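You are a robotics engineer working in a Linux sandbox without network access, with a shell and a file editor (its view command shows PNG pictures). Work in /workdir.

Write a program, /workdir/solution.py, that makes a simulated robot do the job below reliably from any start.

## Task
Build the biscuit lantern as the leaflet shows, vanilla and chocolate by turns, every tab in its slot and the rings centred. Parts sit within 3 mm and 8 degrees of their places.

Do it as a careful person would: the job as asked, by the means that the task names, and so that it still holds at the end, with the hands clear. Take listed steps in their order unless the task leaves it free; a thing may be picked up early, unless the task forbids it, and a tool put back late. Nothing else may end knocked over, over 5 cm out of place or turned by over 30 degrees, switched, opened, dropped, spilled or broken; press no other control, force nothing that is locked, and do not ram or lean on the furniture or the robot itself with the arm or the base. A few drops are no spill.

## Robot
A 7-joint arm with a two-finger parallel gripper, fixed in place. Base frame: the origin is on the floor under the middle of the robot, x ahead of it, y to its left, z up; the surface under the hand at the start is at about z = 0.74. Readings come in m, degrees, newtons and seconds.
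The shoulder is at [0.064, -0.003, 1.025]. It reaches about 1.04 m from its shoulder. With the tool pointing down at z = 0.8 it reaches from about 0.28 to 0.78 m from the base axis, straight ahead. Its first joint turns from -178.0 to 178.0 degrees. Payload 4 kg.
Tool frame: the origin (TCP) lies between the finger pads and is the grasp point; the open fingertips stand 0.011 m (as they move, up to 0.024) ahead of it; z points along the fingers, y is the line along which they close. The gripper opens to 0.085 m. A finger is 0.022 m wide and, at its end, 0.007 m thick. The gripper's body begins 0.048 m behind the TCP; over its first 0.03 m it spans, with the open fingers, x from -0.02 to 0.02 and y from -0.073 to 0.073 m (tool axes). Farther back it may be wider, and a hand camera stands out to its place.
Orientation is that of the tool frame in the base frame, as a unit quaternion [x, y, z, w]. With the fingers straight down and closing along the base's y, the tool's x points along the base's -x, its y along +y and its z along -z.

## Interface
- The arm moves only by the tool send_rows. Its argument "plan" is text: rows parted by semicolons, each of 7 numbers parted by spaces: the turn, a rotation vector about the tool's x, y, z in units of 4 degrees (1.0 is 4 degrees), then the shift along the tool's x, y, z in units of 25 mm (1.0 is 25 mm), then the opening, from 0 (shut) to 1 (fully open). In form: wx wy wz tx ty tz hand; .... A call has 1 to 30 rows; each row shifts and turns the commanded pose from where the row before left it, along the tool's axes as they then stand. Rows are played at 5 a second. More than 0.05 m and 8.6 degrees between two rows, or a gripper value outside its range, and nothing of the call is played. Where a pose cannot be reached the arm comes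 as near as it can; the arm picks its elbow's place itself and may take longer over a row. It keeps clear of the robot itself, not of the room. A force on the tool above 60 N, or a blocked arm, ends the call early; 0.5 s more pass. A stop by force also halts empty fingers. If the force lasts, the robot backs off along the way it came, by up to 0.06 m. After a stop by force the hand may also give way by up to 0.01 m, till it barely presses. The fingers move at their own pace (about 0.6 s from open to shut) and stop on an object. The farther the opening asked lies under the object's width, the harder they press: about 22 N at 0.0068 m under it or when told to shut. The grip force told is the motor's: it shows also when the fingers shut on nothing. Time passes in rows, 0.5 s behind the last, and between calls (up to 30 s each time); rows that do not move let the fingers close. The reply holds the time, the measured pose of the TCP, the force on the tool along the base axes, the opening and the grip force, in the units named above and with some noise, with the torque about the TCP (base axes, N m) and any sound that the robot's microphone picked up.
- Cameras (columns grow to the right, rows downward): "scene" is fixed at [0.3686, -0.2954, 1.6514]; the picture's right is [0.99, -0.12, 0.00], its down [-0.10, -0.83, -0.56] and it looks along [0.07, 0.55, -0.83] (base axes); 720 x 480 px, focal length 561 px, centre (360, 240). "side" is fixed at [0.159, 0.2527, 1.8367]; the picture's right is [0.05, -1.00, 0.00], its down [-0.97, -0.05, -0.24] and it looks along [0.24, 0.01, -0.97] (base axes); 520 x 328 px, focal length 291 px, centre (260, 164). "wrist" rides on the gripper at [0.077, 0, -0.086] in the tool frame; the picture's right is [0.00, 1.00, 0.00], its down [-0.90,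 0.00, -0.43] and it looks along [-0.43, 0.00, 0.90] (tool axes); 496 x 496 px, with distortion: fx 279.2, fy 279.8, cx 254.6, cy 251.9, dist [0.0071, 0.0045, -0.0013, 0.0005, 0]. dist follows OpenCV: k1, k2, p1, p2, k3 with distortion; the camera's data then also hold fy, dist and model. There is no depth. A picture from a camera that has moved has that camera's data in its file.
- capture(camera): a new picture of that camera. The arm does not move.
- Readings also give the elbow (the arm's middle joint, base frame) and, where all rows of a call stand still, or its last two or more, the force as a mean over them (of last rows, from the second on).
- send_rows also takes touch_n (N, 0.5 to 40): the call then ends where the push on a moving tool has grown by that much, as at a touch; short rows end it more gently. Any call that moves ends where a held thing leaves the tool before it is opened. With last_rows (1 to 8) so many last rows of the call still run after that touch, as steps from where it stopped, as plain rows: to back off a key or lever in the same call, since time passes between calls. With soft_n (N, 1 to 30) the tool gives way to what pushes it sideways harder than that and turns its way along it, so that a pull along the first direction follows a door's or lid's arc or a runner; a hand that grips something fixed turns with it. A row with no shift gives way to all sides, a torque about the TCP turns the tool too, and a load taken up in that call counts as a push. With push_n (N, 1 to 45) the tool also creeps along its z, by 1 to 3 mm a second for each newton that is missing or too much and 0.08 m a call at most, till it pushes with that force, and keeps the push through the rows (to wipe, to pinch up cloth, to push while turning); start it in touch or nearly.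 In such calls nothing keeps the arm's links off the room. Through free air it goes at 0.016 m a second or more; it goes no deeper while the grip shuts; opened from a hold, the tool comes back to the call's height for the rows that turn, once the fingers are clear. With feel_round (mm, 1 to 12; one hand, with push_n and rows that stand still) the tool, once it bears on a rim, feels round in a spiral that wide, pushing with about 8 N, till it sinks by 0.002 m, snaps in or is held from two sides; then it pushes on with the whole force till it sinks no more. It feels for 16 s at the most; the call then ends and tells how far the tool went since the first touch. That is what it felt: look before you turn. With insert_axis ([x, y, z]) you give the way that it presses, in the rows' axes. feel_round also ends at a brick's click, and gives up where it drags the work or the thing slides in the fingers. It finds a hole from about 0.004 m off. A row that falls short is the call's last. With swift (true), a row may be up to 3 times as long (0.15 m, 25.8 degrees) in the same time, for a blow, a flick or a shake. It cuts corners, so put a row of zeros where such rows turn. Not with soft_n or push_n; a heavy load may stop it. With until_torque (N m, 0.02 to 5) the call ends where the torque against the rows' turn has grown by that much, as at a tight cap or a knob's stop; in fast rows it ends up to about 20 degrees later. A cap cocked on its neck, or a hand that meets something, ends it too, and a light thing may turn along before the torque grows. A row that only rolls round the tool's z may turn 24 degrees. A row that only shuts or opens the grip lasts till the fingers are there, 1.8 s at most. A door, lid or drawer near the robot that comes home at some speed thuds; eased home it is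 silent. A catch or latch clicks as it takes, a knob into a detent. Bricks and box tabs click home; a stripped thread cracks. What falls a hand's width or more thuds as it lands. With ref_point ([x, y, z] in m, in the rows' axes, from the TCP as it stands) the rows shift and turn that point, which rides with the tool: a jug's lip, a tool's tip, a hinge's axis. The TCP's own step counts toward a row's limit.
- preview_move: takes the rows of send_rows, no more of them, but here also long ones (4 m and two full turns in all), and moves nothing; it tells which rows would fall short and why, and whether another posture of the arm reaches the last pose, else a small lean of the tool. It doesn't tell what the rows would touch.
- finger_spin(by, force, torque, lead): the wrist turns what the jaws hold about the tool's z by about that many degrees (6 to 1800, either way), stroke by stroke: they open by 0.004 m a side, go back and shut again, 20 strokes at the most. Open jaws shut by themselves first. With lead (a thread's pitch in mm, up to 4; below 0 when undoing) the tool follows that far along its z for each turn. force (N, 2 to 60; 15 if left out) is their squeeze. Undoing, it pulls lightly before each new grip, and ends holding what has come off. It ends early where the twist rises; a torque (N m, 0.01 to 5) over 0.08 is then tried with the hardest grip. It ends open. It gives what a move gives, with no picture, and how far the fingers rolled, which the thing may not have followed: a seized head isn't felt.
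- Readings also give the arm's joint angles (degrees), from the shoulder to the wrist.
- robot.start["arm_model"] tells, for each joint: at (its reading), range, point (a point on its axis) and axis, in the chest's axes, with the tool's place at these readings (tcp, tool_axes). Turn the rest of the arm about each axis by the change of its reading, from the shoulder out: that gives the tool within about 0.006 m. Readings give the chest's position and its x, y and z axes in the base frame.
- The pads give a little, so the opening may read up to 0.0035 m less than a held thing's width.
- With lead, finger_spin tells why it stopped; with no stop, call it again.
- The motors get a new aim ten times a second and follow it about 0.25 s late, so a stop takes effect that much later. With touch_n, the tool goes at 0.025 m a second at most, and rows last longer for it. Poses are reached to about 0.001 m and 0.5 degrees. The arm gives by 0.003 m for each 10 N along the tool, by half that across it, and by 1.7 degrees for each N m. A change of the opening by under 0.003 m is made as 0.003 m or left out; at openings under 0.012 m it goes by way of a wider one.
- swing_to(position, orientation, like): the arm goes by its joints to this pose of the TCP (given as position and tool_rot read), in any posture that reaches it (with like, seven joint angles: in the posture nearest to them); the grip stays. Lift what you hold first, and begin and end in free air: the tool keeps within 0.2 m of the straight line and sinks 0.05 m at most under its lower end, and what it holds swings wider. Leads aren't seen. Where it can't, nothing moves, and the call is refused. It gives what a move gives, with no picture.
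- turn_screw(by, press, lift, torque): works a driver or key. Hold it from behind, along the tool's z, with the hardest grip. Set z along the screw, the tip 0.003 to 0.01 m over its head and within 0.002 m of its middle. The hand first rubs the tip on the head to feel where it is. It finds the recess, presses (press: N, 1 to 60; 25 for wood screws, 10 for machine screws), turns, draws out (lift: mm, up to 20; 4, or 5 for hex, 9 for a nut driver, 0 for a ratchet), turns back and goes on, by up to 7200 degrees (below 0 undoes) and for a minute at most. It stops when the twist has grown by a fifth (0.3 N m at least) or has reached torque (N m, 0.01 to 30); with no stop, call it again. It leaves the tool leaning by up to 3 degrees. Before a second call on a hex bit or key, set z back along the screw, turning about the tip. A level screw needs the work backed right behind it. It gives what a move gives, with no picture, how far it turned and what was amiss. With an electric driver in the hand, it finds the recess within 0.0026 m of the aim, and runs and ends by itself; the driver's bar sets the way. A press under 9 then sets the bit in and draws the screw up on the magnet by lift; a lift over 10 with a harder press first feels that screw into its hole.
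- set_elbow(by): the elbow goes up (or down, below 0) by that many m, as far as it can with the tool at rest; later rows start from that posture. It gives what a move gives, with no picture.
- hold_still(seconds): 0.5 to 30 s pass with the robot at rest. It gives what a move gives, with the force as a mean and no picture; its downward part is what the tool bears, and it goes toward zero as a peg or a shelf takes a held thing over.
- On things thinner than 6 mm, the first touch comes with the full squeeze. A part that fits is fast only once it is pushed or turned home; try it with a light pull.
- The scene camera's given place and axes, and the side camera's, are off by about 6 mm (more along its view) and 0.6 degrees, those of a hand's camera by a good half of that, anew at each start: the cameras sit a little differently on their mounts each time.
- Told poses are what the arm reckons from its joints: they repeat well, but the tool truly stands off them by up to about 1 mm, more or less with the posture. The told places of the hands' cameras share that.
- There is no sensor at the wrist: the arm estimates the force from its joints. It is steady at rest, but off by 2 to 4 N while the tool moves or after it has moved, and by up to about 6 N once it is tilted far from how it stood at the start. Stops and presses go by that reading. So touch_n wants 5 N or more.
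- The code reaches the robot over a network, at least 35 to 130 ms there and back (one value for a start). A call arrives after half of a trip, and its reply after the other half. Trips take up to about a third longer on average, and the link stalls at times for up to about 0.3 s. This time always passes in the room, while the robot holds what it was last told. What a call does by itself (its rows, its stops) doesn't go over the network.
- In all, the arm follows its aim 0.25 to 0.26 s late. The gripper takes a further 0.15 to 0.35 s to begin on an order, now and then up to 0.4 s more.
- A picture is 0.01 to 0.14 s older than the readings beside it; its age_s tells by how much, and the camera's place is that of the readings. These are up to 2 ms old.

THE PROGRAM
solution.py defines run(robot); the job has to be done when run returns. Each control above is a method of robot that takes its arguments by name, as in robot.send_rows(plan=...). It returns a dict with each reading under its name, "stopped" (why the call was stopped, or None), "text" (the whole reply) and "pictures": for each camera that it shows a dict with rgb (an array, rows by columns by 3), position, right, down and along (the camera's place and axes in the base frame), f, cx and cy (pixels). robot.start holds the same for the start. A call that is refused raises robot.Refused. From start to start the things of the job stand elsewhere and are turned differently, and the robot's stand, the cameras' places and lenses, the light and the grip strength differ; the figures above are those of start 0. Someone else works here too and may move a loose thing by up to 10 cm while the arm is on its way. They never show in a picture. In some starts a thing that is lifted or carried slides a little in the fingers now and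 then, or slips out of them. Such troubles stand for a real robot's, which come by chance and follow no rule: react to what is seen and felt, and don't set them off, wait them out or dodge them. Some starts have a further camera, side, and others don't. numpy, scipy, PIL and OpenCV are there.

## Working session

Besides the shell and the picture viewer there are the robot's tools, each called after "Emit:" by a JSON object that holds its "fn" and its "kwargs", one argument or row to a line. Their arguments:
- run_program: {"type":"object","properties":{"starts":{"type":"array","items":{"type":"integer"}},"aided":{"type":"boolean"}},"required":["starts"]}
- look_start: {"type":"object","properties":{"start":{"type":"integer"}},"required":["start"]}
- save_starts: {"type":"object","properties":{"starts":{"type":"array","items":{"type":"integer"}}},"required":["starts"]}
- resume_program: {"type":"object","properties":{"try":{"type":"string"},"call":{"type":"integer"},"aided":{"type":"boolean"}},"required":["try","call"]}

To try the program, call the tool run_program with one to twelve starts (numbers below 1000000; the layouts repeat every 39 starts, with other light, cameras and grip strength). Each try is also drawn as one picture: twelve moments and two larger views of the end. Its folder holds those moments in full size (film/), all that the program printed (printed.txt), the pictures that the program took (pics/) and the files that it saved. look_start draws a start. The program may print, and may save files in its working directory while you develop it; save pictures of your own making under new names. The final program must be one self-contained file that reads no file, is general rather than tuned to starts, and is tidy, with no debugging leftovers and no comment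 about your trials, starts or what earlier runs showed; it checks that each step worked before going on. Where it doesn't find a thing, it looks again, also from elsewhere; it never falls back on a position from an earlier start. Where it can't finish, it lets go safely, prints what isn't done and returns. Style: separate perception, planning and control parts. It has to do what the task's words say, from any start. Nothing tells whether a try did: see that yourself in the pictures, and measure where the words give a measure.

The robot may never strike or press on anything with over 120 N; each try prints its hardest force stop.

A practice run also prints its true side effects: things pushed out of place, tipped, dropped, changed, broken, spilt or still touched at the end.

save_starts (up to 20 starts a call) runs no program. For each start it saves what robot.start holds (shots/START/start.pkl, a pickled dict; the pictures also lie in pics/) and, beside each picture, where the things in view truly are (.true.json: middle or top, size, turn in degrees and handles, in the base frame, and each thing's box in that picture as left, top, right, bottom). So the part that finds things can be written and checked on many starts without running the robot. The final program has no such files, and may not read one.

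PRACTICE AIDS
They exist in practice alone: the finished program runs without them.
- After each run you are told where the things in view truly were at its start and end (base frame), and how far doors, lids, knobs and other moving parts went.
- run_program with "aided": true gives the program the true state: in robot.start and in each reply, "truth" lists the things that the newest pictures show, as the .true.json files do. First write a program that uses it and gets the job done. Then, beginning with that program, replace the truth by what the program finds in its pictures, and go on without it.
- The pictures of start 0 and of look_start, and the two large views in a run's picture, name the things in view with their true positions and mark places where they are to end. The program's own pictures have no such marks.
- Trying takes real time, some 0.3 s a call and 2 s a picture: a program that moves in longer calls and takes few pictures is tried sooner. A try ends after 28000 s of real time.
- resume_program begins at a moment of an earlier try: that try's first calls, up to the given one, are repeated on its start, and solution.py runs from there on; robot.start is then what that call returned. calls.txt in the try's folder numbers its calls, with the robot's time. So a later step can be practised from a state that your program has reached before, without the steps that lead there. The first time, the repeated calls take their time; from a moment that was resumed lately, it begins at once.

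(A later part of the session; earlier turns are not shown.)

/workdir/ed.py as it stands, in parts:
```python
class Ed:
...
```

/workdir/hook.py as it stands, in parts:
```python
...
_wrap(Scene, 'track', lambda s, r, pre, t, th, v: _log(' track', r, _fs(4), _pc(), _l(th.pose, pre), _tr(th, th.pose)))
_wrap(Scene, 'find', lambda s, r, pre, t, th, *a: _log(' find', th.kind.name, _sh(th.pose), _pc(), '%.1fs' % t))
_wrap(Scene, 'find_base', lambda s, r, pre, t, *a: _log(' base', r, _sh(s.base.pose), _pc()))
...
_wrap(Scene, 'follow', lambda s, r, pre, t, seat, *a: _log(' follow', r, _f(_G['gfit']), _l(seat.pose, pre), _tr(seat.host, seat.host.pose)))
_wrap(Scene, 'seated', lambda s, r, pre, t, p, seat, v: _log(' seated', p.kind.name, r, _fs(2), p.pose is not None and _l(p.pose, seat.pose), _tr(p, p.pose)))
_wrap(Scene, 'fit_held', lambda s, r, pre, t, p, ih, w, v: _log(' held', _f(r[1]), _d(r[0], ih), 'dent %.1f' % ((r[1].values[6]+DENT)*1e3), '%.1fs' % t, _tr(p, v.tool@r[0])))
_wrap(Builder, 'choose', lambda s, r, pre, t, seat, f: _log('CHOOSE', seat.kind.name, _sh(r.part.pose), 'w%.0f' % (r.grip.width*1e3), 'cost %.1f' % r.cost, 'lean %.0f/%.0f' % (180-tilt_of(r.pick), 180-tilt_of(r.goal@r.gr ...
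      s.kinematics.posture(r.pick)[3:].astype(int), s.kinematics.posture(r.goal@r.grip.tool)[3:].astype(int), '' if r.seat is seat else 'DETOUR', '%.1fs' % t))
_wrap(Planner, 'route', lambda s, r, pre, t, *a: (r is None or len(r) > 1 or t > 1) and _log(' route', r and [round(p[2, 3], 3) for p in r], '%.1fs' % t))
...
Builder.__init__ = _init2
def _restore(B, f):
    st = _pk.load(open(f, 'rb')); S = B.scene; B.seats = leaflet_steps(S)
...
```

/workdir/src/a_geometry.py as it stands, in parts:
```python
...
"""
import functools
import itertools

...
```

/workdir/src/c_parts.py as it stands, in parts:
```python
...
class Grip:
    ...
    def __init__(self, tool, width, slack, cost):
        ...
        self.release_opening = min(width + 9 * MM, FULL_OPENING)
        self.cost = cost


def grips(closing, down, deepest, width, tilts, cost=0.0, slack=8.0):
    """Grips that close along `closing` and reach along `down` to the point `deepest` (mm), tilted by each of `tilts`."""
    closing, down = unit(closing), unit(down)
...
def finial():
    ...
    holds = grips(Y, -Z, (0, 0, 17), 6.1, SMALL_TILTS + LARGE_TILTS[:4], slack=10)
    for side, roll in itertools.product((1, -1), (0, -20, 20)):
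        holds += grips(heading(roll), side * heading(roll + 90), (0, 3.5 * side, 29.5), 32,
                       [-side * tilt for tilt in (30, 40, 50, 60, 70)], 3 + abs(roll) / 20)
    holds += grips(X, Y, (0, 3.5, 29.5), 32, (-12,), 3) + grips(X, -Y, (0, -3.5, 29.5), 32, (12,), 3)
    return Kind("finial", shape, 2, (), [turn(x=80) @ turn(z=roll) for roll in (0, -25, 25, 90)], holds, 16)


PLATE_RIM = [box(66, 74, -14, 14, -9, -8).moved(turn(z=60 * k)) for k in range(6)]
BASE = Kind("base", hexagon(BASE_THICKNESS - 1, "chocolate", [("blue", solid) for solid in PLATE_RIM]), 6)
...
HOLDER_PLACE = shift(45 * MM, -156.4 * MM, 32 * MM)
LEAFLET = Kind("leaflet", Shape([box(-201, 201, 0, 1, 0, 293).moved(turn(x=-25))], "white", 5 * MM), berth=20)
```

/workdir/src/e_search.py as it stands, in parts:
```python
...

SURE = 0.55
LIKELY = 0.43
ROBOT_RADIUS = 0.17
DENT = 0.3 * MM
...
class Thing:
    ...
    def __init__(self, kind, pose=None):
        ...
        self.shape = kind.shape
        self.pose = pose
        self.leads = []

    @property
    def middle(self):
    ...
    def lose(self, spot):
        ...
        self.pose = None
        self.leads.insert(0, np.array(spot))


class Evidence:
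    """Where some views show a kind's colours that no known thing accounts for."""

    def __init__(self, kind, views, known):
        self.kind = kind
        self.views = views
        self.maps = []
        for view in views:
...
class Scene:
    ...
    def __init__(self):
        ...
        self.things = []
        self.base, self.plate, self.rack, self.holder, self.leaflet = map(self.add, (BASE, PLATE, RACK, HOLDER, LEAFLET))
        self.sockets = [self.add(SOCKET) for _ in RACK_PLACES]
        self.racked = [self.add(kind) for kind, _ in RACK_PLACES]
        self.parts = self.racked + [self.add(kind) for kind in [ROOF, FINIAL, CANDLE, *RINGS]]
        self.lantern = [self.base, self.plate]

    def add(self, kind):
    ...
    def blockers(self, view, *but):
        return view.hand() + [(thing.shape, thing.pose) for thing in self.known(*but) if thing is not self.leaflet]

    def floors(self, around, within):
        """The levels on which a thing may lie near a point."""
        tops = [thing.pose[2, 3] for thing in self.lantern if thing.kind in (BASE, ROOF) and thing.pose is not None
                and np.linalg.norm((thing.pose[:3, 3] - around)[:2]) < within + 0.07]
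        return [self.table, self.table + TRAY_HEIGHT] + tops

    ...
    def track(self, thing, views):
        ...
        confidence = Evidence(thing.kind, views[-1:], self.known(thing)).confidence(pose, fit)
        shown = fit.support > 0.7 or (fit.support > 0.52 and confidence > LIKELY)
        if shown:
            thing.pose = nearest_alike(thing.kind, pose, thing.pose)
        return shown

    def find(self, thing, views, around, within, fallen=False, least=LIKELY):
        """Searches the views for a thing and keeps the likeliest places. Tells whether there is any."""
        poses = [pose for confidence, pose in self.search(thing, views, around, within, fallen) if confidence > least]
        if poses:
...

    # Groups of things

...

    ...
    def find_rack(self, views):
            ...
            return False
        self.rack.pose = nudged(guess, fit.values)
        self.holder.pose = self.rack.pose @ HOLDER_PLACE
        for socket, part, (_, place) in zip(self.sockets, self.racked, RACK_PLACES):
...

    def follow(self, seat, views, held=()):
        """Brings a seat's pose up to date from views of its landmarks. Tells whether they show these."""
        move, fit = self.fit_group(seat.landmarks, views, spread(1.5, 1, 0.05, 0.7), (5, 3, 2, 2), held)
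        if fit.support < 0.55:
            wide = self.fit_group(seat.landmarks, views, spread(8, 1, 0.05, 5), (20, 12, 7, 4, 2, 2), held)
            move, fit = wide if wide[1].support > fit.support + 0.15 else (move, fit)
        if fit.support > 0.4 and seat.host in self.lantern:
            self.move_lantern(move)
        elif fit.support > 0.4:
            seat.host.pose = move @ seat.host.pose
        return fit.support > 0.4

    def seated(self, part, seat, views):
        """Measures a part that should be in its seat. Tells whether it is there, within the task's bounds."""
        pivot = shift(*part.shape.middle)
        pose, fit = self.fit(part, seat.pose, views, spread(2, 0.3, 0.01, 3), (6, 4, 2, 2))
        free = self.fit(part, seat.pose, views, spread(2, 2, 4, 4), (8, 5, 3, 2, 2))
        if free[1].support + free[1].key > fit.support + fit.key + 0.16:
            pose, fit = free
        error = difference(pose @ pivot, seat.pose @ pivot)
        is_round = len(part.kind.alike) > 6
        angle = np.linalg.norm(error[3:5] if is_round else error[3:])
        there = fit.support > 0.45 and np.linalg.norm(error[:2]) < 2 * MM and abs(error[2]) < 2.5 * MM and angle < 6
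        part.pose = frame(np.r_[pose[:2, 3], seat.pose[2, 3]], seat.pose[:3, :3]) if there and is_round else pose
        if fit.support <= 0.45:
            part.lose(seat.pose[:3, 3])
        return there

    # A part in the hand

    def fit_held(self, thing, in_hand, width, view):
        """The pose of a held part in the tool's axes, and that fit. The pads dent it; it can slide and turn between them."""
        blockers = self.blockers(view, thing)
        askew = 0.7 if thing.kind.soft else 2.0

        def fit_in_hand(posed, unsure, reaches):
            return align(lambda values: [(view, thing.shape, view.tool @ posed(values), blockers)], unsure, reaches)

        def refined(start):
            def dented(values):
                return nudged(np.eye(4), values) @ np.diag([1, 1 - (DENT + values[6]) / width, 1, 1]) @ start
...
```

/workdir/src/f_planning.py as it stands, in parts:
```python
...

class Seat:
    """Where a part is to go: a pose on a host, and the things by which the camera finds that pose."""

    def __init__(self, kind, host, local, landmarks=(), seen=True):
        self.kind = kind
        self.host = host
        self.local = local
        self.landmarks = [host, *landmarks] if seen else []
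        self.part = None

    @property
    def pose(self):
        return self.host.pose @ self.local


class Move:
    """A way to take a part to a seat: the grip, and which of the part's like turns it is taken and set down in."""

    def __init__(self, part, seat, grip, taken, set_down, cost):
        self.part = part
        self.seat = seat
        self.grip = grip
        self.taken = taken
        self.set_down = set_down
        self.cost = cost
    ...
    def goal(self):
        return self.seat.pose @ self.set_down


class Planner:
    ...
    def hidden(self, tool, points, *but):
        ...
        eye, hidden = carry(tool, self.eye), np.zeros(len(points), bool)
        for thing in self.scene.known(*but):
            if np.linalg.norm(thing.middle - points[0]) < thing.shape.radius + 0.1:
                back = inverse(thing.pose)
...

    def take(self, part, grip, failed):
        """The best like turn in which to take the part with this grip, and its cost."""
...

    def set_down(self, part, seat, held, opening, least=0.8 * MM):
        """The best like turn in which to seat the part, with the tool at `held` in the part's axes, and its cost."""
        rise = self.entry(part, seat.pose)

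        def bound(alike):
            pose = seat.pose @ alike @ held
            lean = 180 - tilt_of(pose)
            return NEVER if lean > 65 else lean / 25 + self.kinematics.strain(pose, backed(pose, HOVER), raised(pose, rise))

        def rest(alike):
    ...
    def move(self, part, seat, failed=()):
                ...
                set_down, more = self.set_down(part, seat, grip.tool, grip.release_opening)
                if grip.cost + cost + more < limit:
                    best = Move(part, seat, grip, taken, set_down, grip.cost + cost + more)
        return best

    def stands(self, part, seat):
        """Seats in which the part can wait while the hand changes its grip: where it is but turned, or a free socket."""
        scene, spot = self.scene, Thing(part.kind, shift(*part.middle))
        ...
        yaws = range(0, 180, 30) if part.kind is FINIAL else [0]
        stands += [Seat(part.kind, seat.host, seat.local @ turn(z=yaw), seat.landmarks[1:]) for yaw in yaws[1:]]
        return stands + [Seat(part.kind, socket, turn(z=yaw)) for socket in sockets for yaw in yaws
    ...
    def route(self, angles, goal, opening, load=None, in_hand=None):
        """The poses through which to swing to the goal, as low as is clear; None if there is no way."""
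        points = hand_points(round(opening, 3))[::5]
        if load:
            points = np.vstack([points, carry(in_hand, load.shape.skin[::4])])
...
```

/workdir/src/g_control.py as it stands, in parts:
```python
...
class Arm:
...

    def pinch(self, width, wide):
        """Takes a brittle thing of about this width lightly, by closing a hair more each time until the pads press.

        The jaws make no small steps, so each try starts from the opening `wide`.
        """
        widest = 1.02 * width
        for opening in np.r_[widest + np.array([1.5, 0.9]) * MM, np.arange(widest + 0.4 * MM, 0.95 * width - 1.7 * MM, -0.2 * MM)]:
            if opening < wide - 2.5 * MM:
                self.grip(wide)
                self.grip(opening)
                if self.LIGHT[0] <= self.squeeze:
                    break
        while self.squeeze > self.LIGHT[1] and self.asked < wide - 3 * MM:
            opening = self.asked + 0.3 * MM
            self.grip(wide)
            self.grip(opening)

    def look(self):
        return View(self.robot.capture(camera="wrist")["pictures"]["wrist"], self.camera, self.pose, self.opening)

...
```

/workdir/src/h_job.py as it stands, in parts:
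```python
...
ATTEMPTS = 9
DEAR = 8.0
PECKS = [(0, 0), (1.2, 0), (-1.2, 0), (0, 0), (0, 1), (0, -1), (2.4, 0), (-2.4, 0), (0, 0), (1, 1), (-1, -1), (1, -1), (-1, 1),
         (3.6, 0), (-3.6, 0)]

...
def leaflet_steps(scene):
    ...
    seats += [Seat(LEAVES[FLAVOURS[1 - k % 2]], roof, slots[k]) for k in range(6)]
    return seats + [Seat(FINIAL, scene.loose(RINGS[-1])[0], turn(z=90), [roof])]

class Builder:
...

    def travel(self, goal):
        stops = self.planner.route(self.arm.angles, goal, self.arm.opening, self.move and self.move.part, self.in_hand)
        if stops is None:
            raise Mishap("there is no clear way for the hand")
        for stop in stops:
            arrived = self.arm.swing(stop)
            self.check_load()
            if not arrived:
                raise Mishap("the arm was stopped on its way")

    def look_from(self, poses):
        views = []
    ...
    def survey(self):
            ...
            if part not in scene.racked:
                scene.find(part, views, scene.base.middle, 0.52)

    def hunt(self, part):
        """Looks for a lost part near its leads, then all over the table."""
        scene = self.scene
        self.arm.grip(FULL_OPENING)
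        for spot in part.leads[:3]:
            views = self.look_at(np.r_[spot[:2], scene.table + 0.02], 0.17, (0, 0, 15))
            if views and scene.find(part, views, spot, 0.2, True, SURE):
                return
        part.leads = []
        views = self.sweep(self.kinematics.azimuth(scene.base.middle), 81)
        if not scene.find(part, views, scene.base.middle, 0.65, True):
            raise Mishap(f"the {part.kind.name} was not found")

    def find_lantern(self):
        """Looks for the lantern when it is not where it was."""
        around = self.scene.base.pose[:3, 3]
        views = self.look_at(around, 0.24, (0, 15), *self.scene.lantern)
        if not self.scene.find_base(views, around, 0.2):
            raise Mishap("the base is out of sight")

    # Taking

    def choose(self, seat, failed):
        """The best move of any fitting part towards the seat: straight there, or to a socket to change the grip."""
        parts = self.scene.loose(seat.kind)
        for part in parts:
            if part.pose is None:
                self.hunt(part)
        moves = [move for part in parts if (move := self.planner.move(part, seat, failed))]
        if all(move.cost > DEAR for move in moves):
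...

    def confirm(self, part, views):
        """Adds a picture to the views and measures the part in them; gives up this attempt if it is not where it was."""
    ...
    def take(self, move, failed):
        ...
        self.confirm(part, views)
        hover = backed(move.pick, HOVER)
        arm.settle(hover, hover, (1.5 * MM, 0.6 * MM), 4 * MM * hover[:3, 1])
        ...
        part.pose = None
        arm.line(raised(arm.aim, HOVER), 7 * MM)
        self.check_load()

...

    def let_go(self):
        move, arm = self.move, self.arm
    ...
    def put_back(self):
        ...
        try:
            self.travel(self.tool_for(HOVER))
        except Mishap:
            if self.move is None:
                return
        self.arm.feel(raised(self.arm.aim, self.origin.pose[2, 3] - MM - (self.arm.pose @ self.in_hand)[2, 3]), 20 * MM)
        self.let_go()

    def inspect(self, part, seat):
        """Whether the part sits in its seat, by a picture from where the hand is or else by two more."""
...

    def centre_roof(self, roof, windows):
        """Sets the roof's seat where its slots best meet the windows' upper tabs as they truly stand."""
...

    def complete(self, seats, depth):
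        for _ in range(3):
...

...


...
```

```bash
cd /workdir && export OMP_NUM_THREADS=1 && cat > /tmp/e.py <<'E'
from ed import Ed
with Ed('src/c_parts.py') as e:
    e.span('    for side, roll in itertools.product((1, -1), (0, -20, 20)):','PLATE_RIM =','''    for side, roll in itertools.product((1, -1), (0, -20, 20)):
        holds += grips(heading(roll), side * heading(roll + 90), (0, 3.5 * side, 29.5), 32,
                       [-side * tilt for tilt in (-25, -12, 0, 12, 30, 40, 50, 60, 70)], 3 + abs(roll) / 20)
    lying = [turn(x=pitch) @ turn(z=roll) for pitch, roll in ((80, 0), (80, -25), (80, 25), (75, 90), (102, 0))]
    return Kind("finial", shape, 2, (), lying, holds, 16)


''')
    e.rep('''"white", 5 * MM), berth=20)
''','''"white", 5 * MM), berth=20)
# The rest of the table, beyond the rack, has other things on it; the hand keeps out of it.
BEYOND = Kind("beyond", Shape([box(230, 700, 10, 420, 0, 110)]), berth=5)
''')
with Ed('src/e_search.py') as e:
    e.rep('''        self.base, self.plate, self.rack, self.holder, self.leaflet = map(self.add, (BASE, PLATE, RACK, HOLDER, LEAFLET))
''','''        self.base, self.plate, self.rack, self.holder, self.leaflet = map(self.add, (BASE, PLATE, RACK, HOLDER, LEAFLET))
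''')
    e.rep('''        self.lantern = [self.base, self.plate]
''','''        self.beyond = self.add(BEYOND)
        self.lantern = [self.base, self.plate]
''')
    e.rep('''for thing in self.known(*but) if thing is not self.leaflet]''','''for thing in self.known(self.leaflet, self.beyond, *but)]''')
    e.rep('''        self.rack.pose = nudged(guess, fit.values)
''','''        self.rack.pose = self.beyond.pose = nudged(guess, fit.values)
''')
    e.rep('''        self.pose = pose
        self.leads = []
''','''        self.pose = pose
        self.doubtful = False
        self.leads = []
''')
    e.span('''        poses = [pose for confidence, pose in self.search''','''    # Groups of things''','''        found = [(confidence, pose) for confidence, pose in self.search(thing, views, around, within, fallen) if confidence > least]
        if found:
            thing.pose, thing.doubtful = found[0][1], found[0][0] < SURE
            thing.leads = [pose[:3, 3] for _, pose in found[1:3]]
        return bool(found)

''')
    e.span('''    def follow(self, seat, views, held=()):''','''    # A part in the hand''','''    def follow(self, seat, views, held=()):
        """Brings a seat's pose up to date from views of its landmarks. Tells whether they show these."""
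        landmarks = [thing for thing in seat.landmarks if thing.pose is not None]
        move, fit = self.fit_group(landmarks, views, spread(1.5, 1, 0.05, 0.7), (5, 3, 2, 2), held)
        if fit.support < 0.55:
            wide = self.fit_group(landmarks, views, spread(8, 1, 0.05, 5), (20, 12, 7, 4, 2, 2), held)
            move, fit = wide if wide[1].support > fit.support + 0.15 else (move, fit)
        if fit.support < 0.4:
            return False
        if seat.host in self.lantern:
            self.move_lantern(move)
        else:
            seat.host.pose = move @ seat.host.pose
        if seat.guide in landmarks:
            move, fit = self.fit_group([seat.guide], views, spread(1.5, 0.01, 0.01, 0.01), (8, 5, 3, 2), held)
            seat.guide.pose = move @ seat.guide.pose if fit.support > 0.6 else seat.guide.pose
        return True

    def seated(self, part, seat, views, tolerance):
        """Measures a part that should be in its seat. Tells whether it is there; None if the views do not show it."""
        pivot = shift(*part.shape.middle)
        pose, fit = self.fit(part, seat.pose, views, spread(2, 0.3, 0.01, 3), (6, 4, 2, 2))
        free = self.fit(part, seat.pose, views, spread(2, 2, 4, 4), (8, 5, 3, 2, 2))
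        if max(free[1].support, fit.support) < 0.6:
            free = self.fit(part, seat.pose, views, spread(5, 4, 8, 8), (20, 12, 8, 5, 3, 2, 2))
        if free[1].support + free[1].key > fit.support + fit.key + 0.16:
            pose, fit = free
        if fit.support < 0.55:
            return None
        error = difference(pose @ pivot, seat.pose @ pivot)
        is_round = len(part.kind.alike) > 6
        angle = np.linalg.norm(error[3:5] if is_round else error[3:])
        there = np.linalg.norm(error[:2]) < tolerance and abs(error[2]) < 2.5 * MM and angle < 6
        part.pose = frame(np.r_[pose[:2, 3], seat.pose[2, 3]], seat.pose[:3, :3]) if there and is_round else pose
        return bool(there)

    def covered(self, part):
        """Whether another part rests on this ring."""
        return part.kind in RINGS and any(0.5 < (other.middle - part.middle)[2] / (RING_THICKNESS * MM) < 2.5
                                          and np.linalg.norm((other.middle - part.middle)[:2]) < 12 * MM
                                          for other in self.known(part))

''')
with Ed('src/f_planning.py') as e:
    e.span('class Seat:','class Move:','''class Seat:
    """Where a part is to go: a pose on a host, which the camera finds unless it is a bare spot.

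    A guide is a loose thing on the host into whose middle the part has to enter.
    """

    def __init__(self, kind, host, local, guide=None, seen=True):
        self.kind = kind
        self.host = host
        self.local = local
        self.guide = guide
        self.landmarks = [thing for thing in (host, guide) if thing and seen]
        self.part = None

    @property
    def pose(self):
        return self.host.pose @ self.local

    @property
    def mouth(self):
        return frame(self.guide.pose[:3, 3], self.pose[:3, :3]) if self.guide else self.pose


''')
    e.rep('''        self.cost = cost

    @property
    def pick(self):''','''        self.cost = cost
        self.hop = part.kind in RINGS and distance(part.pose, seat.pose) < 10 * MM and tilt_of(part.pose) < 8

    @property
    def pick(self):''')
    e.rep('''    """A way to take a part to a seat: the grip, and which of the part's like turns it is taken and set down in."""
''','''    """A way to take a part to a seat: the grip, and which of the part's like turns it is taken and set down in.

    A ring that lies only a little off its seat hops there, with whatever rests on it.
    """
''')
    e.rep('''        return self.seat.pose @ self.set_down
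''','''        return self.seat.mouth @ self.set_down
''')
    e.span('''    def take(self, part, grip, failed):''','''    def set_down(''','''    def reach(self, pick):
        """The cost to the arm of taking something at this pose of the tool."""
        lean = 180 - tilt_of(pick)
        return NEVER if lean > 62 else lean / 50 + self.kinematics.strain(pick, backed(pick, HOVER), raised(pick, HOVER))

    def floor(self, part):
        return np.clip(part.foot - 0.5 * MM, self.scene.table, self.scene.table + TRAY_HEIGHT)

    def take(self, part, grip, failed):
        """The best like turn in which to take the part with this grip, and its cost."""
        def tool(alike):
            return part.pose @ alike @ grip.tool

        def bound(alike):
            pose = tool(alike)
            again = sum(4 * abs(pose[:3, 1] @ other[:3, 1]) ** 8 * (pose[:3, 2] @ other[:3, 2]) ** 8 for other in failed)
            return self.reach(pose) + again

        return cheapest(part.kind.alike, bound,
                        lambda alike: self.crowding(tool(alike), grip.approach_opening, self.floor(part), part))

    def possible(self, move):
        """Whether the part can still be taken as planned, now that its pose is better known."""
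        crowding = self.crowding(move.pick, move.grip.approach_opening, self.floor(move.part), move.part, -MM)
        return crowding + self.reach(move.pick) < NEVER

''')
    e.rep('''        rise = self.entry(part, seat.pose)

        def bound(alike):
            pose = seat.pose @ alike @ held
            lean = 180 - tilt_of(pose)
            return NEVER if lean > 65 else lean / 25 + self.kinematics.strain(pose, backed(pose, HOVER), raised(pose, rise))
''','''        rise = self.entry(part, seat.pose)

        def bound(alike):
            pose = seat.pose @ alike @ held
            lean = 180 - tilt_of(pose)
            return NEVER if lean > 65 else lean / 25 + self.kinematics.strain(pose, backed(pose, HOVER), raised(pose, rise))
''')
    e.rep('''                if grip.cost + cost + more < limit:
                    best = Move(part, seat, grip, taken, set_down, grip.cost + cost + more)
        return best
''','''                if grip.cost + cost + more < limit:
                    best = Move(part, seat, grip, taken, set_down, grip.cost + cost + more)
        if best and best.hop:
            best.set_down = inverse(seat.pose) @ frame(seat.pose[:3, 3], levelled(part.pose @ best.taken)[:3, :3])
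        return best
''')
    e.rep("Seat(part.kind, seat.host, seat.local @ turn(z=yaw), seat.landmarks[1:])","Seat(part.kind, seat.host, seat.local @ turn(z=yaw), seat.guide)")
    e.rep('''        points = hand_points(round(opening, 3))[::5]
        if load:''','''        if self.kinematics.strain(goal) == NEVER:
            return None
        points = hand_points(round(opening, 3))[::5]
        if load:''')
    e.rep('''        for thing in self.scene.known(*but):
            if np.linalg.norm(thing.middle - points[0])''','''        for thing in self.scene.known(self.scene.beyond, *but):
            if np.linalg.norm(thing.middle - points[0])''')
with Ed('src/g_control.py') as e:
    e.span('''    def pinch(self, width, wide):''','''    def look(self):''','''    def pinch(self, width, wide):
        """Takes a brittle thing of about this width lightly, by closing a hair more each time until the pads press.

        The jaws make no small steps, so each try starts from the opening `wide`.
        """
        widest = 1.02 * width
        steps = np.r_[widest + np.array([1.5, 0.9]) * MM, np.arange(widest + 0.4 * MM, 0.95 * width - 1.7 * MM, -0.2 * MM)]
        for opening in steps[steps < wide - 2.5 * MM]:
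            self.grip(wide)
            self.grip(opening)
            if self.squeeze >= self.LIGHT[0]:
                break
        for opening in self.asked + np.arange(1, 5) * 0.25 * MM:
            if self.squeeze <= self.LIGHT[1] or opening > wide - 2.5 * MM:
                break
            self.grip(wide)
            self.grip(opening)

''')
E
python3 - < /tmp/e.py; grep -h " track" runs/018_start*/log.txt | grep -o "\[(.*)\]" | tr -d '[]()' | awk -F, '{printf "%s/%s ",$1,$2}' | tr -d ' ' | sed 's/\(0\.[0-9]*\/0\.[0-9][0-9]\?\)/\1\n/g' | head -0; python3 - <<'E'
import re,glob,collections
D=collections.defaultdict(list)
for f in glob.glob('/workdir/runs/018*/log.txt'):
    for l in open(f):
        if 'CHOOSE' in l: name=l.split('CHOOSE ')[1].split(' [')[0]
        m=re.search(r' track (\w+).*\[\(([\d.]+), ([\d.]+)\)',l)
        if m: D[name].append((float(m[3]),float(m[2]),m[1][0]))
        m=re.search(r' find (.*?) \[.*\[\((.*)\)\]',l)
        if m and int(l.split()[0])<60: D['find '+m[1]].append(max(float(x) for x in re.findall(r'(?:^|\()([\d.]+),',m[2])))
for k,v in D.items(): print(k,sorted(v)[:7])
E
```

```text
find roof [0.69, 0.73, 0.77, 0.8, 0.8, 0.84]
find finial [0.48, 0.67, 0.69, 0.69, 0.73, 0.75]
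find candle [0.46, 0.72, 0.72, 0.74, 0.75, 0.75, 0.76]
find largest ring [0.75, 0.78, 0.79, 0.79, 0.8, 0.81]
find large ring [0.52, 0.64, 0.66, 0.68, 0.71, 0.74]
find middle ring [0.65, 0.67, 0.69, 0.72, 0.72, 0.74]
find small ring [0.69, 0.7, 0.72, 0.73, 0.73, 0.75]
find smallest ring [0.66, 0.69, 0.7, 0.71, 0.74, 0.75]
candle [(0.47, 0.45, 'F'), (0.72, 0.53, 'T'), (0.77, 0.71, 'T'), (0.78, 0.68, 'T'), (0.79, 0.63, 'T'), (0.8, 0.69, 'T'), (0.81, 0.73, 'T')]
vanilla window [(0.83, 0.64, 'T'), (0.84, 0.65, 'T'), (0.86, 0.67, 'T'), (0.86, 0.69, 'T'), (0.86, 0.69, 'T'), (0.87, 0.7, 'T'), (0.87, 0.71, 'T')]
chocolate window [(0.82, 0.64, 'T'), (0.82, 0.64, 'T'), (0.82, 0.64, 'T'), (0.83, 0.61, 'T'), (0.83, 0.62, 'T'), (0.83, 0.63, 'T'), (0.83, 0.64, 'T')]
roof [(0.89, 0.75, 'T'), (0.94, 0.78, 'T'), (0.94, 0.79, 'T'), (0.94, 0.8, 'T'), (0.95, 0.82, 'T'), (0.95, 0.83, 'T'), (0.95, 0.85, 'T')]
largest ring [(0.84, 0.77, 'T'), (0.84, 0.77, 'T'), (0.85, 0.75, 'T'), (0.86, 0.79, 'T'), (0.88, 0.79, 'T'), (0.88, 0.79, 'T'), (0.88, 0.81, 'T')]
large ring [(0.82, 0.76, 'T'), (0.82, 0.79, 'T'), (0.83, 0.81, 'T'), (0.84, 0.79, 'T'), (0.88, 0.84, 'T'), (0.93, 0.86, 'T'), (0.96, 0.88, 'T')]
middle ring [(0.72, 0.67, 'T'), (0.8, 0.74, 'T'), (0.83, 0.76, 'T'), (0.85, 0.7, 'T'), (0.87, 0.72, 'T'), (0.87, 0.8, 'T'), (0.9, 0.74, 'T')]
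small ring [(0.69, 0.7, 'T'), (0.69, 0.72, 'T'), (0.71, 0.72, 'T'), (0.73, 0.75, 'T'), (0.74, 0.74, 'T'), (0.74, 0.77, 'T'), (0.75, 0.75, 'T')]
smallest ring [(0.18, 0.0, 'F'), (0.41, 0.43, 'F'), (0.43, 0.4, 'F'), (0.46, 0.49, 'F'), (0.48, 0.5, 'F'), (0.55, 0.49, 'T'), (0.78, 0.26, 'T')]
chocolate leaf [(0.8, 0.59, 'T'), (0.81, 0.57, 'T'), (0.81, 0.65, 'T'), (0.82, 0.6, 'T'), (0.82, 0.6, 'T'), (0.82, 0.61, 'T'), (0.82, 0.63, 'T')]
vanilla leaf [(0.77, 0.77, 'T'), (0.77, 0.77, 'T'), (0.8, 0.8, 'T'), (0.8, 0.8, 'T'), (0.81, 0.77, 'T'), (0.81, 0.81, 'T'), (0.82, 0.8, 'T')]
finial [(0.35, 0.34, 'F'), (0.43, 0.45, 'F'), (0.55, 0.55, 'T'), (0.71, 0.61, 'T'), (0.71, 0.73, 'T'), (0.77, 0.76, 'T'), (0.78, 0.73, 'T')]
```

```bash
cd /workdir && export OMP_NUM_THREADS=1 && cat > /tmp/e.py <<'E'
from ed import Ed
with Ed('src/e_search.py') as e:
    e.rep('''SURE = 0.55
LIKELY = 0.43
''','''SURE, LIKELY, FAINT = 0.6, 0.43, 0.33
''')
    e.rep("(fit.support > 0.52 and confidence > LIKELY)","(fit.support > 0.58 and confidence > LIKELY)")
    e.rep('''            thing.pose = nearest_alike(thing.kind, pose, thing.pose)
        return shown
''','''            thing.pose, thing.doubtful = nearest_alike(thing.kind, pose, thing.pose), False
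        return shown
''')
    e.span('''    def find(self, thing, views''','''    # Groups of things''','')
    e.rep('''        self.leads.insert(0, np.array(spot))
''','''        self.leads.insert(0, np.array(spot))

    def adopt(self, found):
        """Takes the likeliest of some (confidence, pose) pairs as the pose, and the next ones as leads."""
        found = sorted(found, key=lambda lead: -lead[0])
        if found and found[0][0] > LIKELY:
            confidence, self.pose = found.pop(0)
            self.doubtful = confidence < SURE
        self.leads = [carry(pose, self.shape.middle) for confidence, pose in found[:2] if confidence > FAINT]
''')
    e.rep('''if thing.kind in (BASE, ROOF) and thing.pose is not None
                and np.linalg.norm((thing.pose[:3, 3] - around)[:2]) < within + 0.07]''','''if thing.kind in (BASE, ROOF, *RINGS) and thing.pose is not None
                and np.linalg.norm((thing.pose[:3, 3] - around)[:2]) < within + thing.shape.radius]''')
with Ed('src/h_job.py') as e:
    e.rep('''DEAR = 8.0
''','''DEAR = 8.0
SNUG, LOOSE = 1.9 * MM, 2.6 * MM
''')
    e.rep('''    return seats + [Seat(FINIAL, scene.loose(RINGS[-1])[0], turn(z=90), [roof])]''','''    top = shift(z=len(RINGS) * RING_THICKNESS * MM) @ turn(z=90)
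    return seats + [Seat(FINIAL, roof, top, guide=scene.loose(RINGS[-1])[0])]''')
    e.span('''    def travel(self, goal):''','''        for stop in stops:''','''    def travel(self, goal):
        def route():
            return self.planner.route(self.arm.angles, goal, self.arm.opening, self.move and self.move.part, self.in_hand)

        stops = route()
        if stops is None and self.arm.pose[2, 3] < self.scene.table + 0.25:
            self.arm.feel(raised(self.arm.aim, HOVER), 0.0)
            stops = route()
        if stops is None:
            raise Mishap("there is no clear way for the hand")
''')
    e.rep('''                scene.find(part, views, scene.base.middle, 0.52)
''','''                part.adopt(scene.search(part, views, scene.base.middle, 0.52))
''')
    e.span('''    def hunt(self, part):''','''    def find_lantern(self):''','''    def hunt(self, part):
        """Looks for a lost part near its leads, then all over the table, and closely at whatever may be it."""
        scene, found = self.scene, []

        def sure():
            return any(confidence > SURE for confidence, _ in found)

        if part.pose is not None:
            part.lose(part.middle)
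        self.arm.grip(FULL_OPENING)
        for spot in [*part.leads[:2], None]:
            if spot is None:
                guesses = scene.search(part, self.sweep(self.kinematics.azimuth(scene.base.middle), 81), scene.base.middle, 0.65, True)
            else:
                guesses = scene.search(part, self.look_at(np.r_[spot[:2], scene.table + 0.02], 0.17, (0, 0, 15)), spot, 0.2, True)
            found += guesses
            for confidence, pose in guesses[:3]:
                if confidence > FAINT and not sure():
                    middle = carry(pose, part.shape.middle)
                    found += scene.search(part, self.look_at(middle, 0.09, (0, 20, -20)), middle, 0.05, True)
            if sure():
                break
        part.adopt(found)
        if part.pose is None:
            raise Mishap(f"the {part.kind.name} was not found")

''')
    e.rep('''            if part.pose is None:
                self.hunt(part)
''','''            if part.pose is None or part.doubtful:
                self.hunt(part)
''')
    e.span('''    def confirm(self, part, views):''','''        hover = backed(move.pick, HOVER)''','''    def confirm(self, move, views):
        """Adds a picture to the views and measures the part in them; gives up this attempt if it is not where it was."""
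        part, before = move.part, move.part.pose
        views.append(self.arm.look())
        if not self.scene.track(part, views):
            part.lose(part.middle)
            raise Mishap(f"the {part.kind.name} was not where it was seen")
        if not much_alike(part.kind, part.pose, before, 6 * MM) or not self.planner.possible(move):
            raise Mishap(f"the {part.kind.name} lies otherwise than it seemed")

    def take(self, move, failed):
        arm, part, views = self.arm, move.part, []
        arm.grip(move.grip.approach_opening)
        self.travel(self.planner.lookout(move.pick, arm.opening))
        self.confirm(move, views)
        self.travel(backed(move.pick, HOVER))
        self.confirm(move, views)
''')
    e.rep('''        arm.line(raised(arm.aim, HOVER), 7 * MM)
''','''        arm.line(raised(arm.aim, 3 * MM if move.hop else HOVER), 7 * MM)
''')
    e.rep('''    def let_go(self):''','''    def centre(self):
        """Draws the held finial, and with it the ring that it stands in, onto the lantern's axis."""
        offset = (self.move.seat.pose - self.arm.pose @ self.in_hand)[:2, 3]
        if np.linalg.norm(offset) > 1.2 * MM:
            centred = shift(*offset) @ self.arm.aim
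            self.arm.line(raised(centred, 3 * MM))
            self.arm.feel(centred, 5 * MM)

    def let_go(self):''')
    e.rep('''        try:
            self.travel(self.tool_for(HOVER))
        except Mishap:
            if self.move is None:
                return
''','''        with contextlib.suppress(Mishap):
            if not move.hop:
                self.travel(self.tool_for(HOVER))
        if self.move is None:
            return
''')
    e.span('''    def inspect(self, part, seat):''','''    def centre_roof(self''','''    def inspect(self, part, seat, tolerance):
        """Whether the part sits in its seat, by a picture from where the hand is or else by two more."""
        views = [self.arm.look()]
        self.scene.follow(seat, views)
        if self.scene.seated(part, seat, views, tolerance):
            return True
        self.arm.grip(FULL_OPENING)
        views = self.look_at(carry(seat.pose, part.shape.middle), 0.1, (0, 20), part)
        self.scene.follow(seat, views)
        there = self.scene.seated(part, seat, views, tolerance)
        if there is None and not self.scene.covered(part):
            part.lose(seat.pose[:3, 3])
            return False
        return there is not False

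    # The steps

    def fill(self, seat):
        """Puts a fitting part into the seat, and tries again after any mishap."""
        failed = []
        for attempt in range(ATTEMPTS):
            try:
                move = self.choose(seat, failed)
                self.take(move, failed)
                if not move.hop:
                    self.approach()
                if not self.insert():
                    raise Mishap(f"the {seat.kind.name} does not go into its seat")
                if move.seat.guide:
                    self.centre()
                self.let_go()
                failed.clear()
                if move.seat is seat and self.inspect(move.part, seat, SNUG if attempt < 2 else LOOSE):
                    seat.part = move.part
                    self.scene.lantern.append(move.part)
                    return
            except Mishap as mishap:
                print(f"Trying again: {mishap}.")
                if self.move:
                    self.put_back()
        raise Failure(f"the {seat.kind.name} could not be put in its place")

    def review(self, seats):
        """Looks at filled seats from two sides, and frees those whose part is not in place. Tells whether all are."""
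        self.arm.grip(FULL_OPENING)
        middle = np.mean([carry(seat.pose, seat.kind.shape.middle) for seat in seats], 0)
        views = self.look_at(middle, 0.11, (0, 0), *self.scene.lantern)
        if not self.scene.follow(seats[0], views):
            self.find_lantern()
        for seat in seats:
            if not self.scene.seated(seat.part, seat, views, LOOSE) and not self.inspect(seat.part, seat, LOOSE):
                self.scene.lantern.remove(seat.part)
                seat.part = None
        return all(seat.part for seat in seats)

''')
    e.span('''    def complete(self, seats, depth):''','''    def withdraw(self):''','''    def complete(self, seats):
        """Fills the seats in their order, looks them over, and fills anew those that are found wanting."""
        for reviews_left in (3, 2, 1, 0):
            for seat in seats:
                if seat.part is None:
                    self.fill(seat)
            with contextlib.suppress(Mishap):
                if not reviews_left or self.review(seats):
                    return

    def build(self):
        self.survey()
        self.seats = leaflet_steps(self.scene)
        inside, windows, roof, rings, crown = (self.seats[a:b] for a, b in itertools.pairwise((0, 1, 7, 8, 13, 20)))
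        self.complete(inside + windows)
        self.centre_roof(roof[0], windows)
        self.fill(roof[0])
        self.complete(rings)
        self.complete(rings + crown)

''')
    e.rep('''        self.arm.line(raised(self.arm.aim, 20 * MM))
''','''        self.arm.feel(raised(self.arm.aim, 30 * MM), 0.0)
''')
    e.rep("    except (Failure, Mishap, robot.Refused) as trouble:","    except Exception as trouble:")
with Ed('src/a_geometry.py') as e:
    e.rep('import functools\n','import contextlib\nimport functools\n')
with Ed('hook.py') as e:
    e.rep("_wrap(Scene, 'find', lambda s, r, pre, t, th, *a: _log(' find', th.kind.name, _sh(th.pose), _pc(), '%.1fs' % t))",
          "_wrap(Scene, 'search', lambda s, r, pre, t, th, v, *a: _log(' find', th.kind.name, len(v), [(round(c, 2), _sh(p)) for c, p in r[:2]], _G.pop('conf', 0) and '', r and _tr(th, r[0][1]), '%.1fs' % t))")
    e.rep("lambda s, r, pre, t, p, seat, v: _log(' seated'","lambda s, r, pre, t, p, seat, *a: _log(' seated'")
    e.rep("'' if r.seat is seat else 'DETOUR',","'HOP' if r.hop else '' if r.seat is seat else 'DETOUR',")
    e.rep("def _restore(B, f):","""_build = Builder.build
def _build2(self):
    try: _build(self)
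    except (Failure, Mishap): raise
    except Exception: print(_tb.format_exc()); raise
Builder.build = _build2
# drop injection: DROP = {start-independent rule}
_swing = Arm.swing
def _swing3(self, goal, *a):
    B = _G['B']
    if DROP and B.move and B.move.seat in B.seats and distance(goal, self.pose) > 0.1:
        k = B.seats.index(B.move.seat); rng = _G.setdefault('drng', np.random.default_rng(int(abs(self.robot.start['position'][0])*1e4)))
        if k not in _G.setdefault('asked', []):
            _G['asked'].append(k)
            if rng.random() < DROP.get(B.move.part.kind.name.split()[-1], 0):
                sh = rng.uniform(0.05, 0.95); post = self.kinematics.posture(goal)
                _swing(self, self.kinematics.tool(self.angles+sh*(post-self.angles)))
                print('INJECT drop', B.move.part.kind.name, '%.2f' % sh, _sh(self.pose@B.in_hand)); o = self.asked
                self.grip(B.move.grip.release_opening); self.grip(o); return True
    return _swing(self, goal, *a)
Arm.swing = _swing3
def _restore(B, f):""")
E
python3 - < /tmp/e.py; cat > mk.sh <<'E'
#!/bin/bash
# ./mk.sh            dev build;  ./mk.sh final;  ./mk.sh 012_start0/state0100.pkl;  DROP="dict(leaf=.3)" ./mk.sh
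cd /workdir; cat src/*.py > solution.py
if [ "$1" != final ]; then echo "RESUME = '$1'; DROP = ${DROP:-None}" >> solution.py; cat hook.py >> solution.py; fi
python3 -m py_compile solution.py
E
python3 --version; ./mk.sh; python3 -m pyflakes solution.py 2>&1 | head; cat t_s.py | head -20; time python3 t_r.py 11 26 29 34 | cut -c1-170
```

```text
Python 3.13.15
python3.13: No module named pyflakes
from dev import *
import time,truth
def survey(n,run='010'):
    cam=Camera();V=[capview(f,cam) for f in sorted(glob.glob('runs/%s_start%d/cap_*.pkl'%(run,n)))]
    return cam,[v for v in V if v.tool is not None]
def show(p): return '%s yaw %.1f tilt %.1f'%((p[:3,3]*1e3).round(1),bearing(p[:3,0]),tilt_of(p))
if __name__=='__main__':
  for n in map(int,sys.argv[1:]):
    cam,V=survey(n);S=Scene();C=np.array([.35,0,0.]);t=time.time()
    base=S.add(BASE);r=S.search(base,V,C,0.85,[0.753]);base.pose=r[0][0];print(n,'base',[(show(p),round(s,2)) for p,s in r],round(time.time()-t,1))
    B0=levelled(base.pose)
    def subj(x):
        cam.correction=nudged(np.eye(4),x[:6]);return [(v,BASE.shape,nudged(B0,x[6:]),v.hand()) for v in V]
    f=align(subj,[.004,.004,.008,.5,.5,.5,.01,.01,.005,.1,.1,5],[8,5,3,2,2]);subj(f.values);base.pose=nudged(B0,f.values[6:]);print(f.values[:6]*([1e3]*3+[1]*3),show(base.pose),f.support)
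    ev=Evidence(RACK,V,S.known());g=[ev.swarm(s,np.eye(4),[.74],S.rng) for s in ev.seeds([.79],5,C,.85)];print([(round(s,2),show(p)) for s,p in g],round(time.time()-t,1))
    R=max(g,key=lambda a:a[0])[1]
    f=align(lambda x:[(v,k.shape,nudged(R,x)@pl,v.hand()) for v in V for k,pl in RACK_PLACES],spread(8,1,.1,4),(8,5,3,2));R=nudged(R,f.values);print('rack',show(R),f.support,round(time.time()-t,1))
    S.add(RACK,R)
    for k,pl in RACK_PLACES:S.add(k,R@pl);S.add(SOCKET,R@pl)
    T=truth.things(n);print('  true',np.mean([a['centre'] for a in T if 'wind' in a['name'] or 'leaf' in a['name']],0)*1e3,[(a['name'][:9],a['centre'],a['yaw'],a['tilt']) for a in T if not('wind' in a['name'] or 'leaf' in a['name'])])
11 [('scene', array([0.305, 0.427])), ('wrist', False), ('side', array([0.312, 0.445]))] 0.7
True True [297.2 438.2 764. ] yaw -135.0 tilt 0.0 True [492.5 234.1 740.4] yaw -42.6 tilt 0.0 3.6
leaflet [-174.3  252.8   -0.4] yaw 9.7 tilt 0.0 4.4
   roof [ 67.5 519.4 764.4] yaw -72.7 tilt 0.0 [(0.67, 67, 519), (0.34, 134, 840)] 6.9
   finial [526.7 208.9 766.7] yaw 130.6 tilt 0.0 [(0.68, 526, 208)] 9.3
   candle [281.8 218.  746.8] yaw -145.7 tilt 26.3 [(0.72, 281, 218), (0.44, 365, 814), (0.43, 281, 693)] 15.6
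   largest ring [207.3 616.6 760.8] yaw -65.1 tilt 0.0 [(0.67, 207, 616), (0.33, -11, 721)] 18.2
   large ring [134.3 797.9 761.4] yaw -174.4 tilt 16.3 [(0.61, 134, 797), (0.3, -81, 598)] 20.3
   middle ring [-22.  716.6 760.7] yaw -121.4 tilt 23.1 [(0.54, -22, 716), (0.28, 80, 654)] 22.3
   small ring [-86.7 583.6 761. ] yaw -54.9 tilt 0.0 [(0.59, -86, 583)] 24.1
   smallest ring [ 73.9 644.5 761. ] yaw -56.9 tilt 0.0 [(0.58, 73, 644), (0.39, 519, 256), (0.37, 567, 193)] 27.7
26 [('scene', array([0.319, 0.4  ])), ('wrist', array([0.333, 0.401])), ('side', array([0.332, 0.403]))] 0.6
True True [331.7 402.1 764. ] yaw 164.9 tilt 0.0 True [527.5 200.1 740.3] yaw -47.3 tilt 0.0 3.3
leaflet [-436.4  169.2   -0.3] yaw 6.8 tilt 0.0 3.9
   roof [ 87.7 475.5 764.4] yaw -13.9 tilt 0.0 [(0.66, 87, 475), (0.24, 131, 779)] 6.1
   finial [639.1  16.  751.9] yaw 79.0 tilt 101.5 [(0.64, 639, 15)] 8.0
   candle [416.9 107.7 749.6] yaw -155.0 tilt 0.0 [(0.71, 416, 107), (0.32, 587, 450), (0.3, 376, 630)] 14.7
   largest ring [248.6 556.3 760.9] yaw -159.5 tilt 0.0 [(0.72, 248, 556), (0.29, 45, 657)] 17.3
   large ring [132.9 731.4 761. ] yaw -99.9 tilt 0.0 [(0.61, 132, 731), (0.28, -41, 610)] 19.8
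   middle ring [ 32.1 661.2 761.1] yaw 140.9 tilt 0.0 [(0.54, 32, 661), (0.27, 122, 591), (0.21, -194, 172)] 23.0
   small ring [-44.6 594.7 760.9] yaw -62.2 tilt 0.0 [(0.62, -44, 594), (0.28, 100, 435)] 25.5
   smallest ring [112.2 583.9 761. ] yaw 159.7 tilt 12.3 [(0.56, 112, 583), (0.27, -140, 151), (0.27, 424, 608)] 28.7
29 [('scene', array([0.466, 0.319])), ('wrist', array([0.47 , 0.334])), ('side', array([0.472, 0.338]))] 0.6
True True [473.3 332.1 764. ] yaw 104.9 tilt 0.0 True [686.5 134.4 740. ] yaw -45.1 tilt 0.0 3.1
leaflet [-295.9  211.8    0. ] yaw 9.3 tilt 0.0 3.7
   roof [246.1 384.  764.3] yaw -37.2 tilt 0.0 [(0.78, 246, 384), (0.23, 292, 669), (0.21, 174, 422)] 6.9
   finial [448.1  68.2 748.9] yaw 129.3 tilt 81.6 [(0.74, 448, 68), (0.3, 65, 486)] 10.3
   candle [619.9 -61.5 749.3] yaw 50.7 tilt 0.0 [(0.75, 619, -61), (0.75, 619, -61), (0.42, 481, 601)] 16.8
   largest ring [410.6 560.5 760.9] yaw -23.7 tilt 0.0 [(0.71, 410, 560), (0.32, 111, 602), (0.26, 370, 547)] 19.8
   large ring [308.  633.1 760.4] yaw 151.6 tilt 0.0 [(0.6, 308, 633), (0.32, 87, 484)] 22.3
   middle ring [124.  606.8 759. ] yaw 158.4 tilt 18.5 [(0.63, 123, 606), (0.31, 299, 530)] 24.4
   small ring [ 83.1 467.1 760.2] yaw -70.2 tilt 29.7 [(0.62, 83, 467)] 26.2
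   smallest ring [303.2 519.4 760.9] yaw 142.4 tilt 13.9 [(0.62, 303, 519), (0.25, 617, 515), (0.23, 207, 368)] 29.3
34 [('scene', array([0.436, 0.379])), ('wrist', array([0.438, 0.367])), ('side', array([0.435, 0.375]))] 0.6
True True [438.3 368.7 764. ] yaw 105.0 tilt 0.0 True [651.7 171.5 740.3] yaw -45.0 tilt 0.0 3.2
leaflet [-238.4  215.8   -0.3] yaw 1.7 tilt 0.0 3.8
   roof [157.9 437.8 764.2] yaw -35.9 tilt 0.0 [(0.8, 157, 437), (0.21, 260, 711)] 6.2
   finial [566.6  68.  766.8] yaw -179.6 tilt 0.0 [(0.72, 566, 67)] 8.0
   candle [416.6 140.7 746.4] yaw 93.9 tilt 26.2 [(0.76, 416, 140), (0.43, 480, 651), (0.38, 492, 642)] 13.7
   largest ring [391.8 533.8 760.2] yaw 139.9 tilt 14.1 [(0.69, 391, 533), (0.3, 147, 642)] 15.7
   large ring [281.8 668.1 760.9] yaw 98.5 tilt 0.0 [(0.72, 281, 668), (0.29, 30, 498)] 18.0
   middle ring [144.2 634.2 760.9] yaw -7.1 tilt 0.0 [(0.62, 144, 634), (0.46, 388, 525), (0.41, 381, 523)] 21.2
   small ring [ 41.8 511.  759.5] yaw -61.9 tilt 29.4 [(0.71, 41, 511)] 23.1
   smallest ring [225.5 577.9 760.9] yaw 158.1 tilt 0.0 [(0.66, 225, 577), (0.57, 567, 211), (0.47, 608, 253)] 26.1
real	1m53.149s
user	1m52.589s
sys	0m0.801s
```

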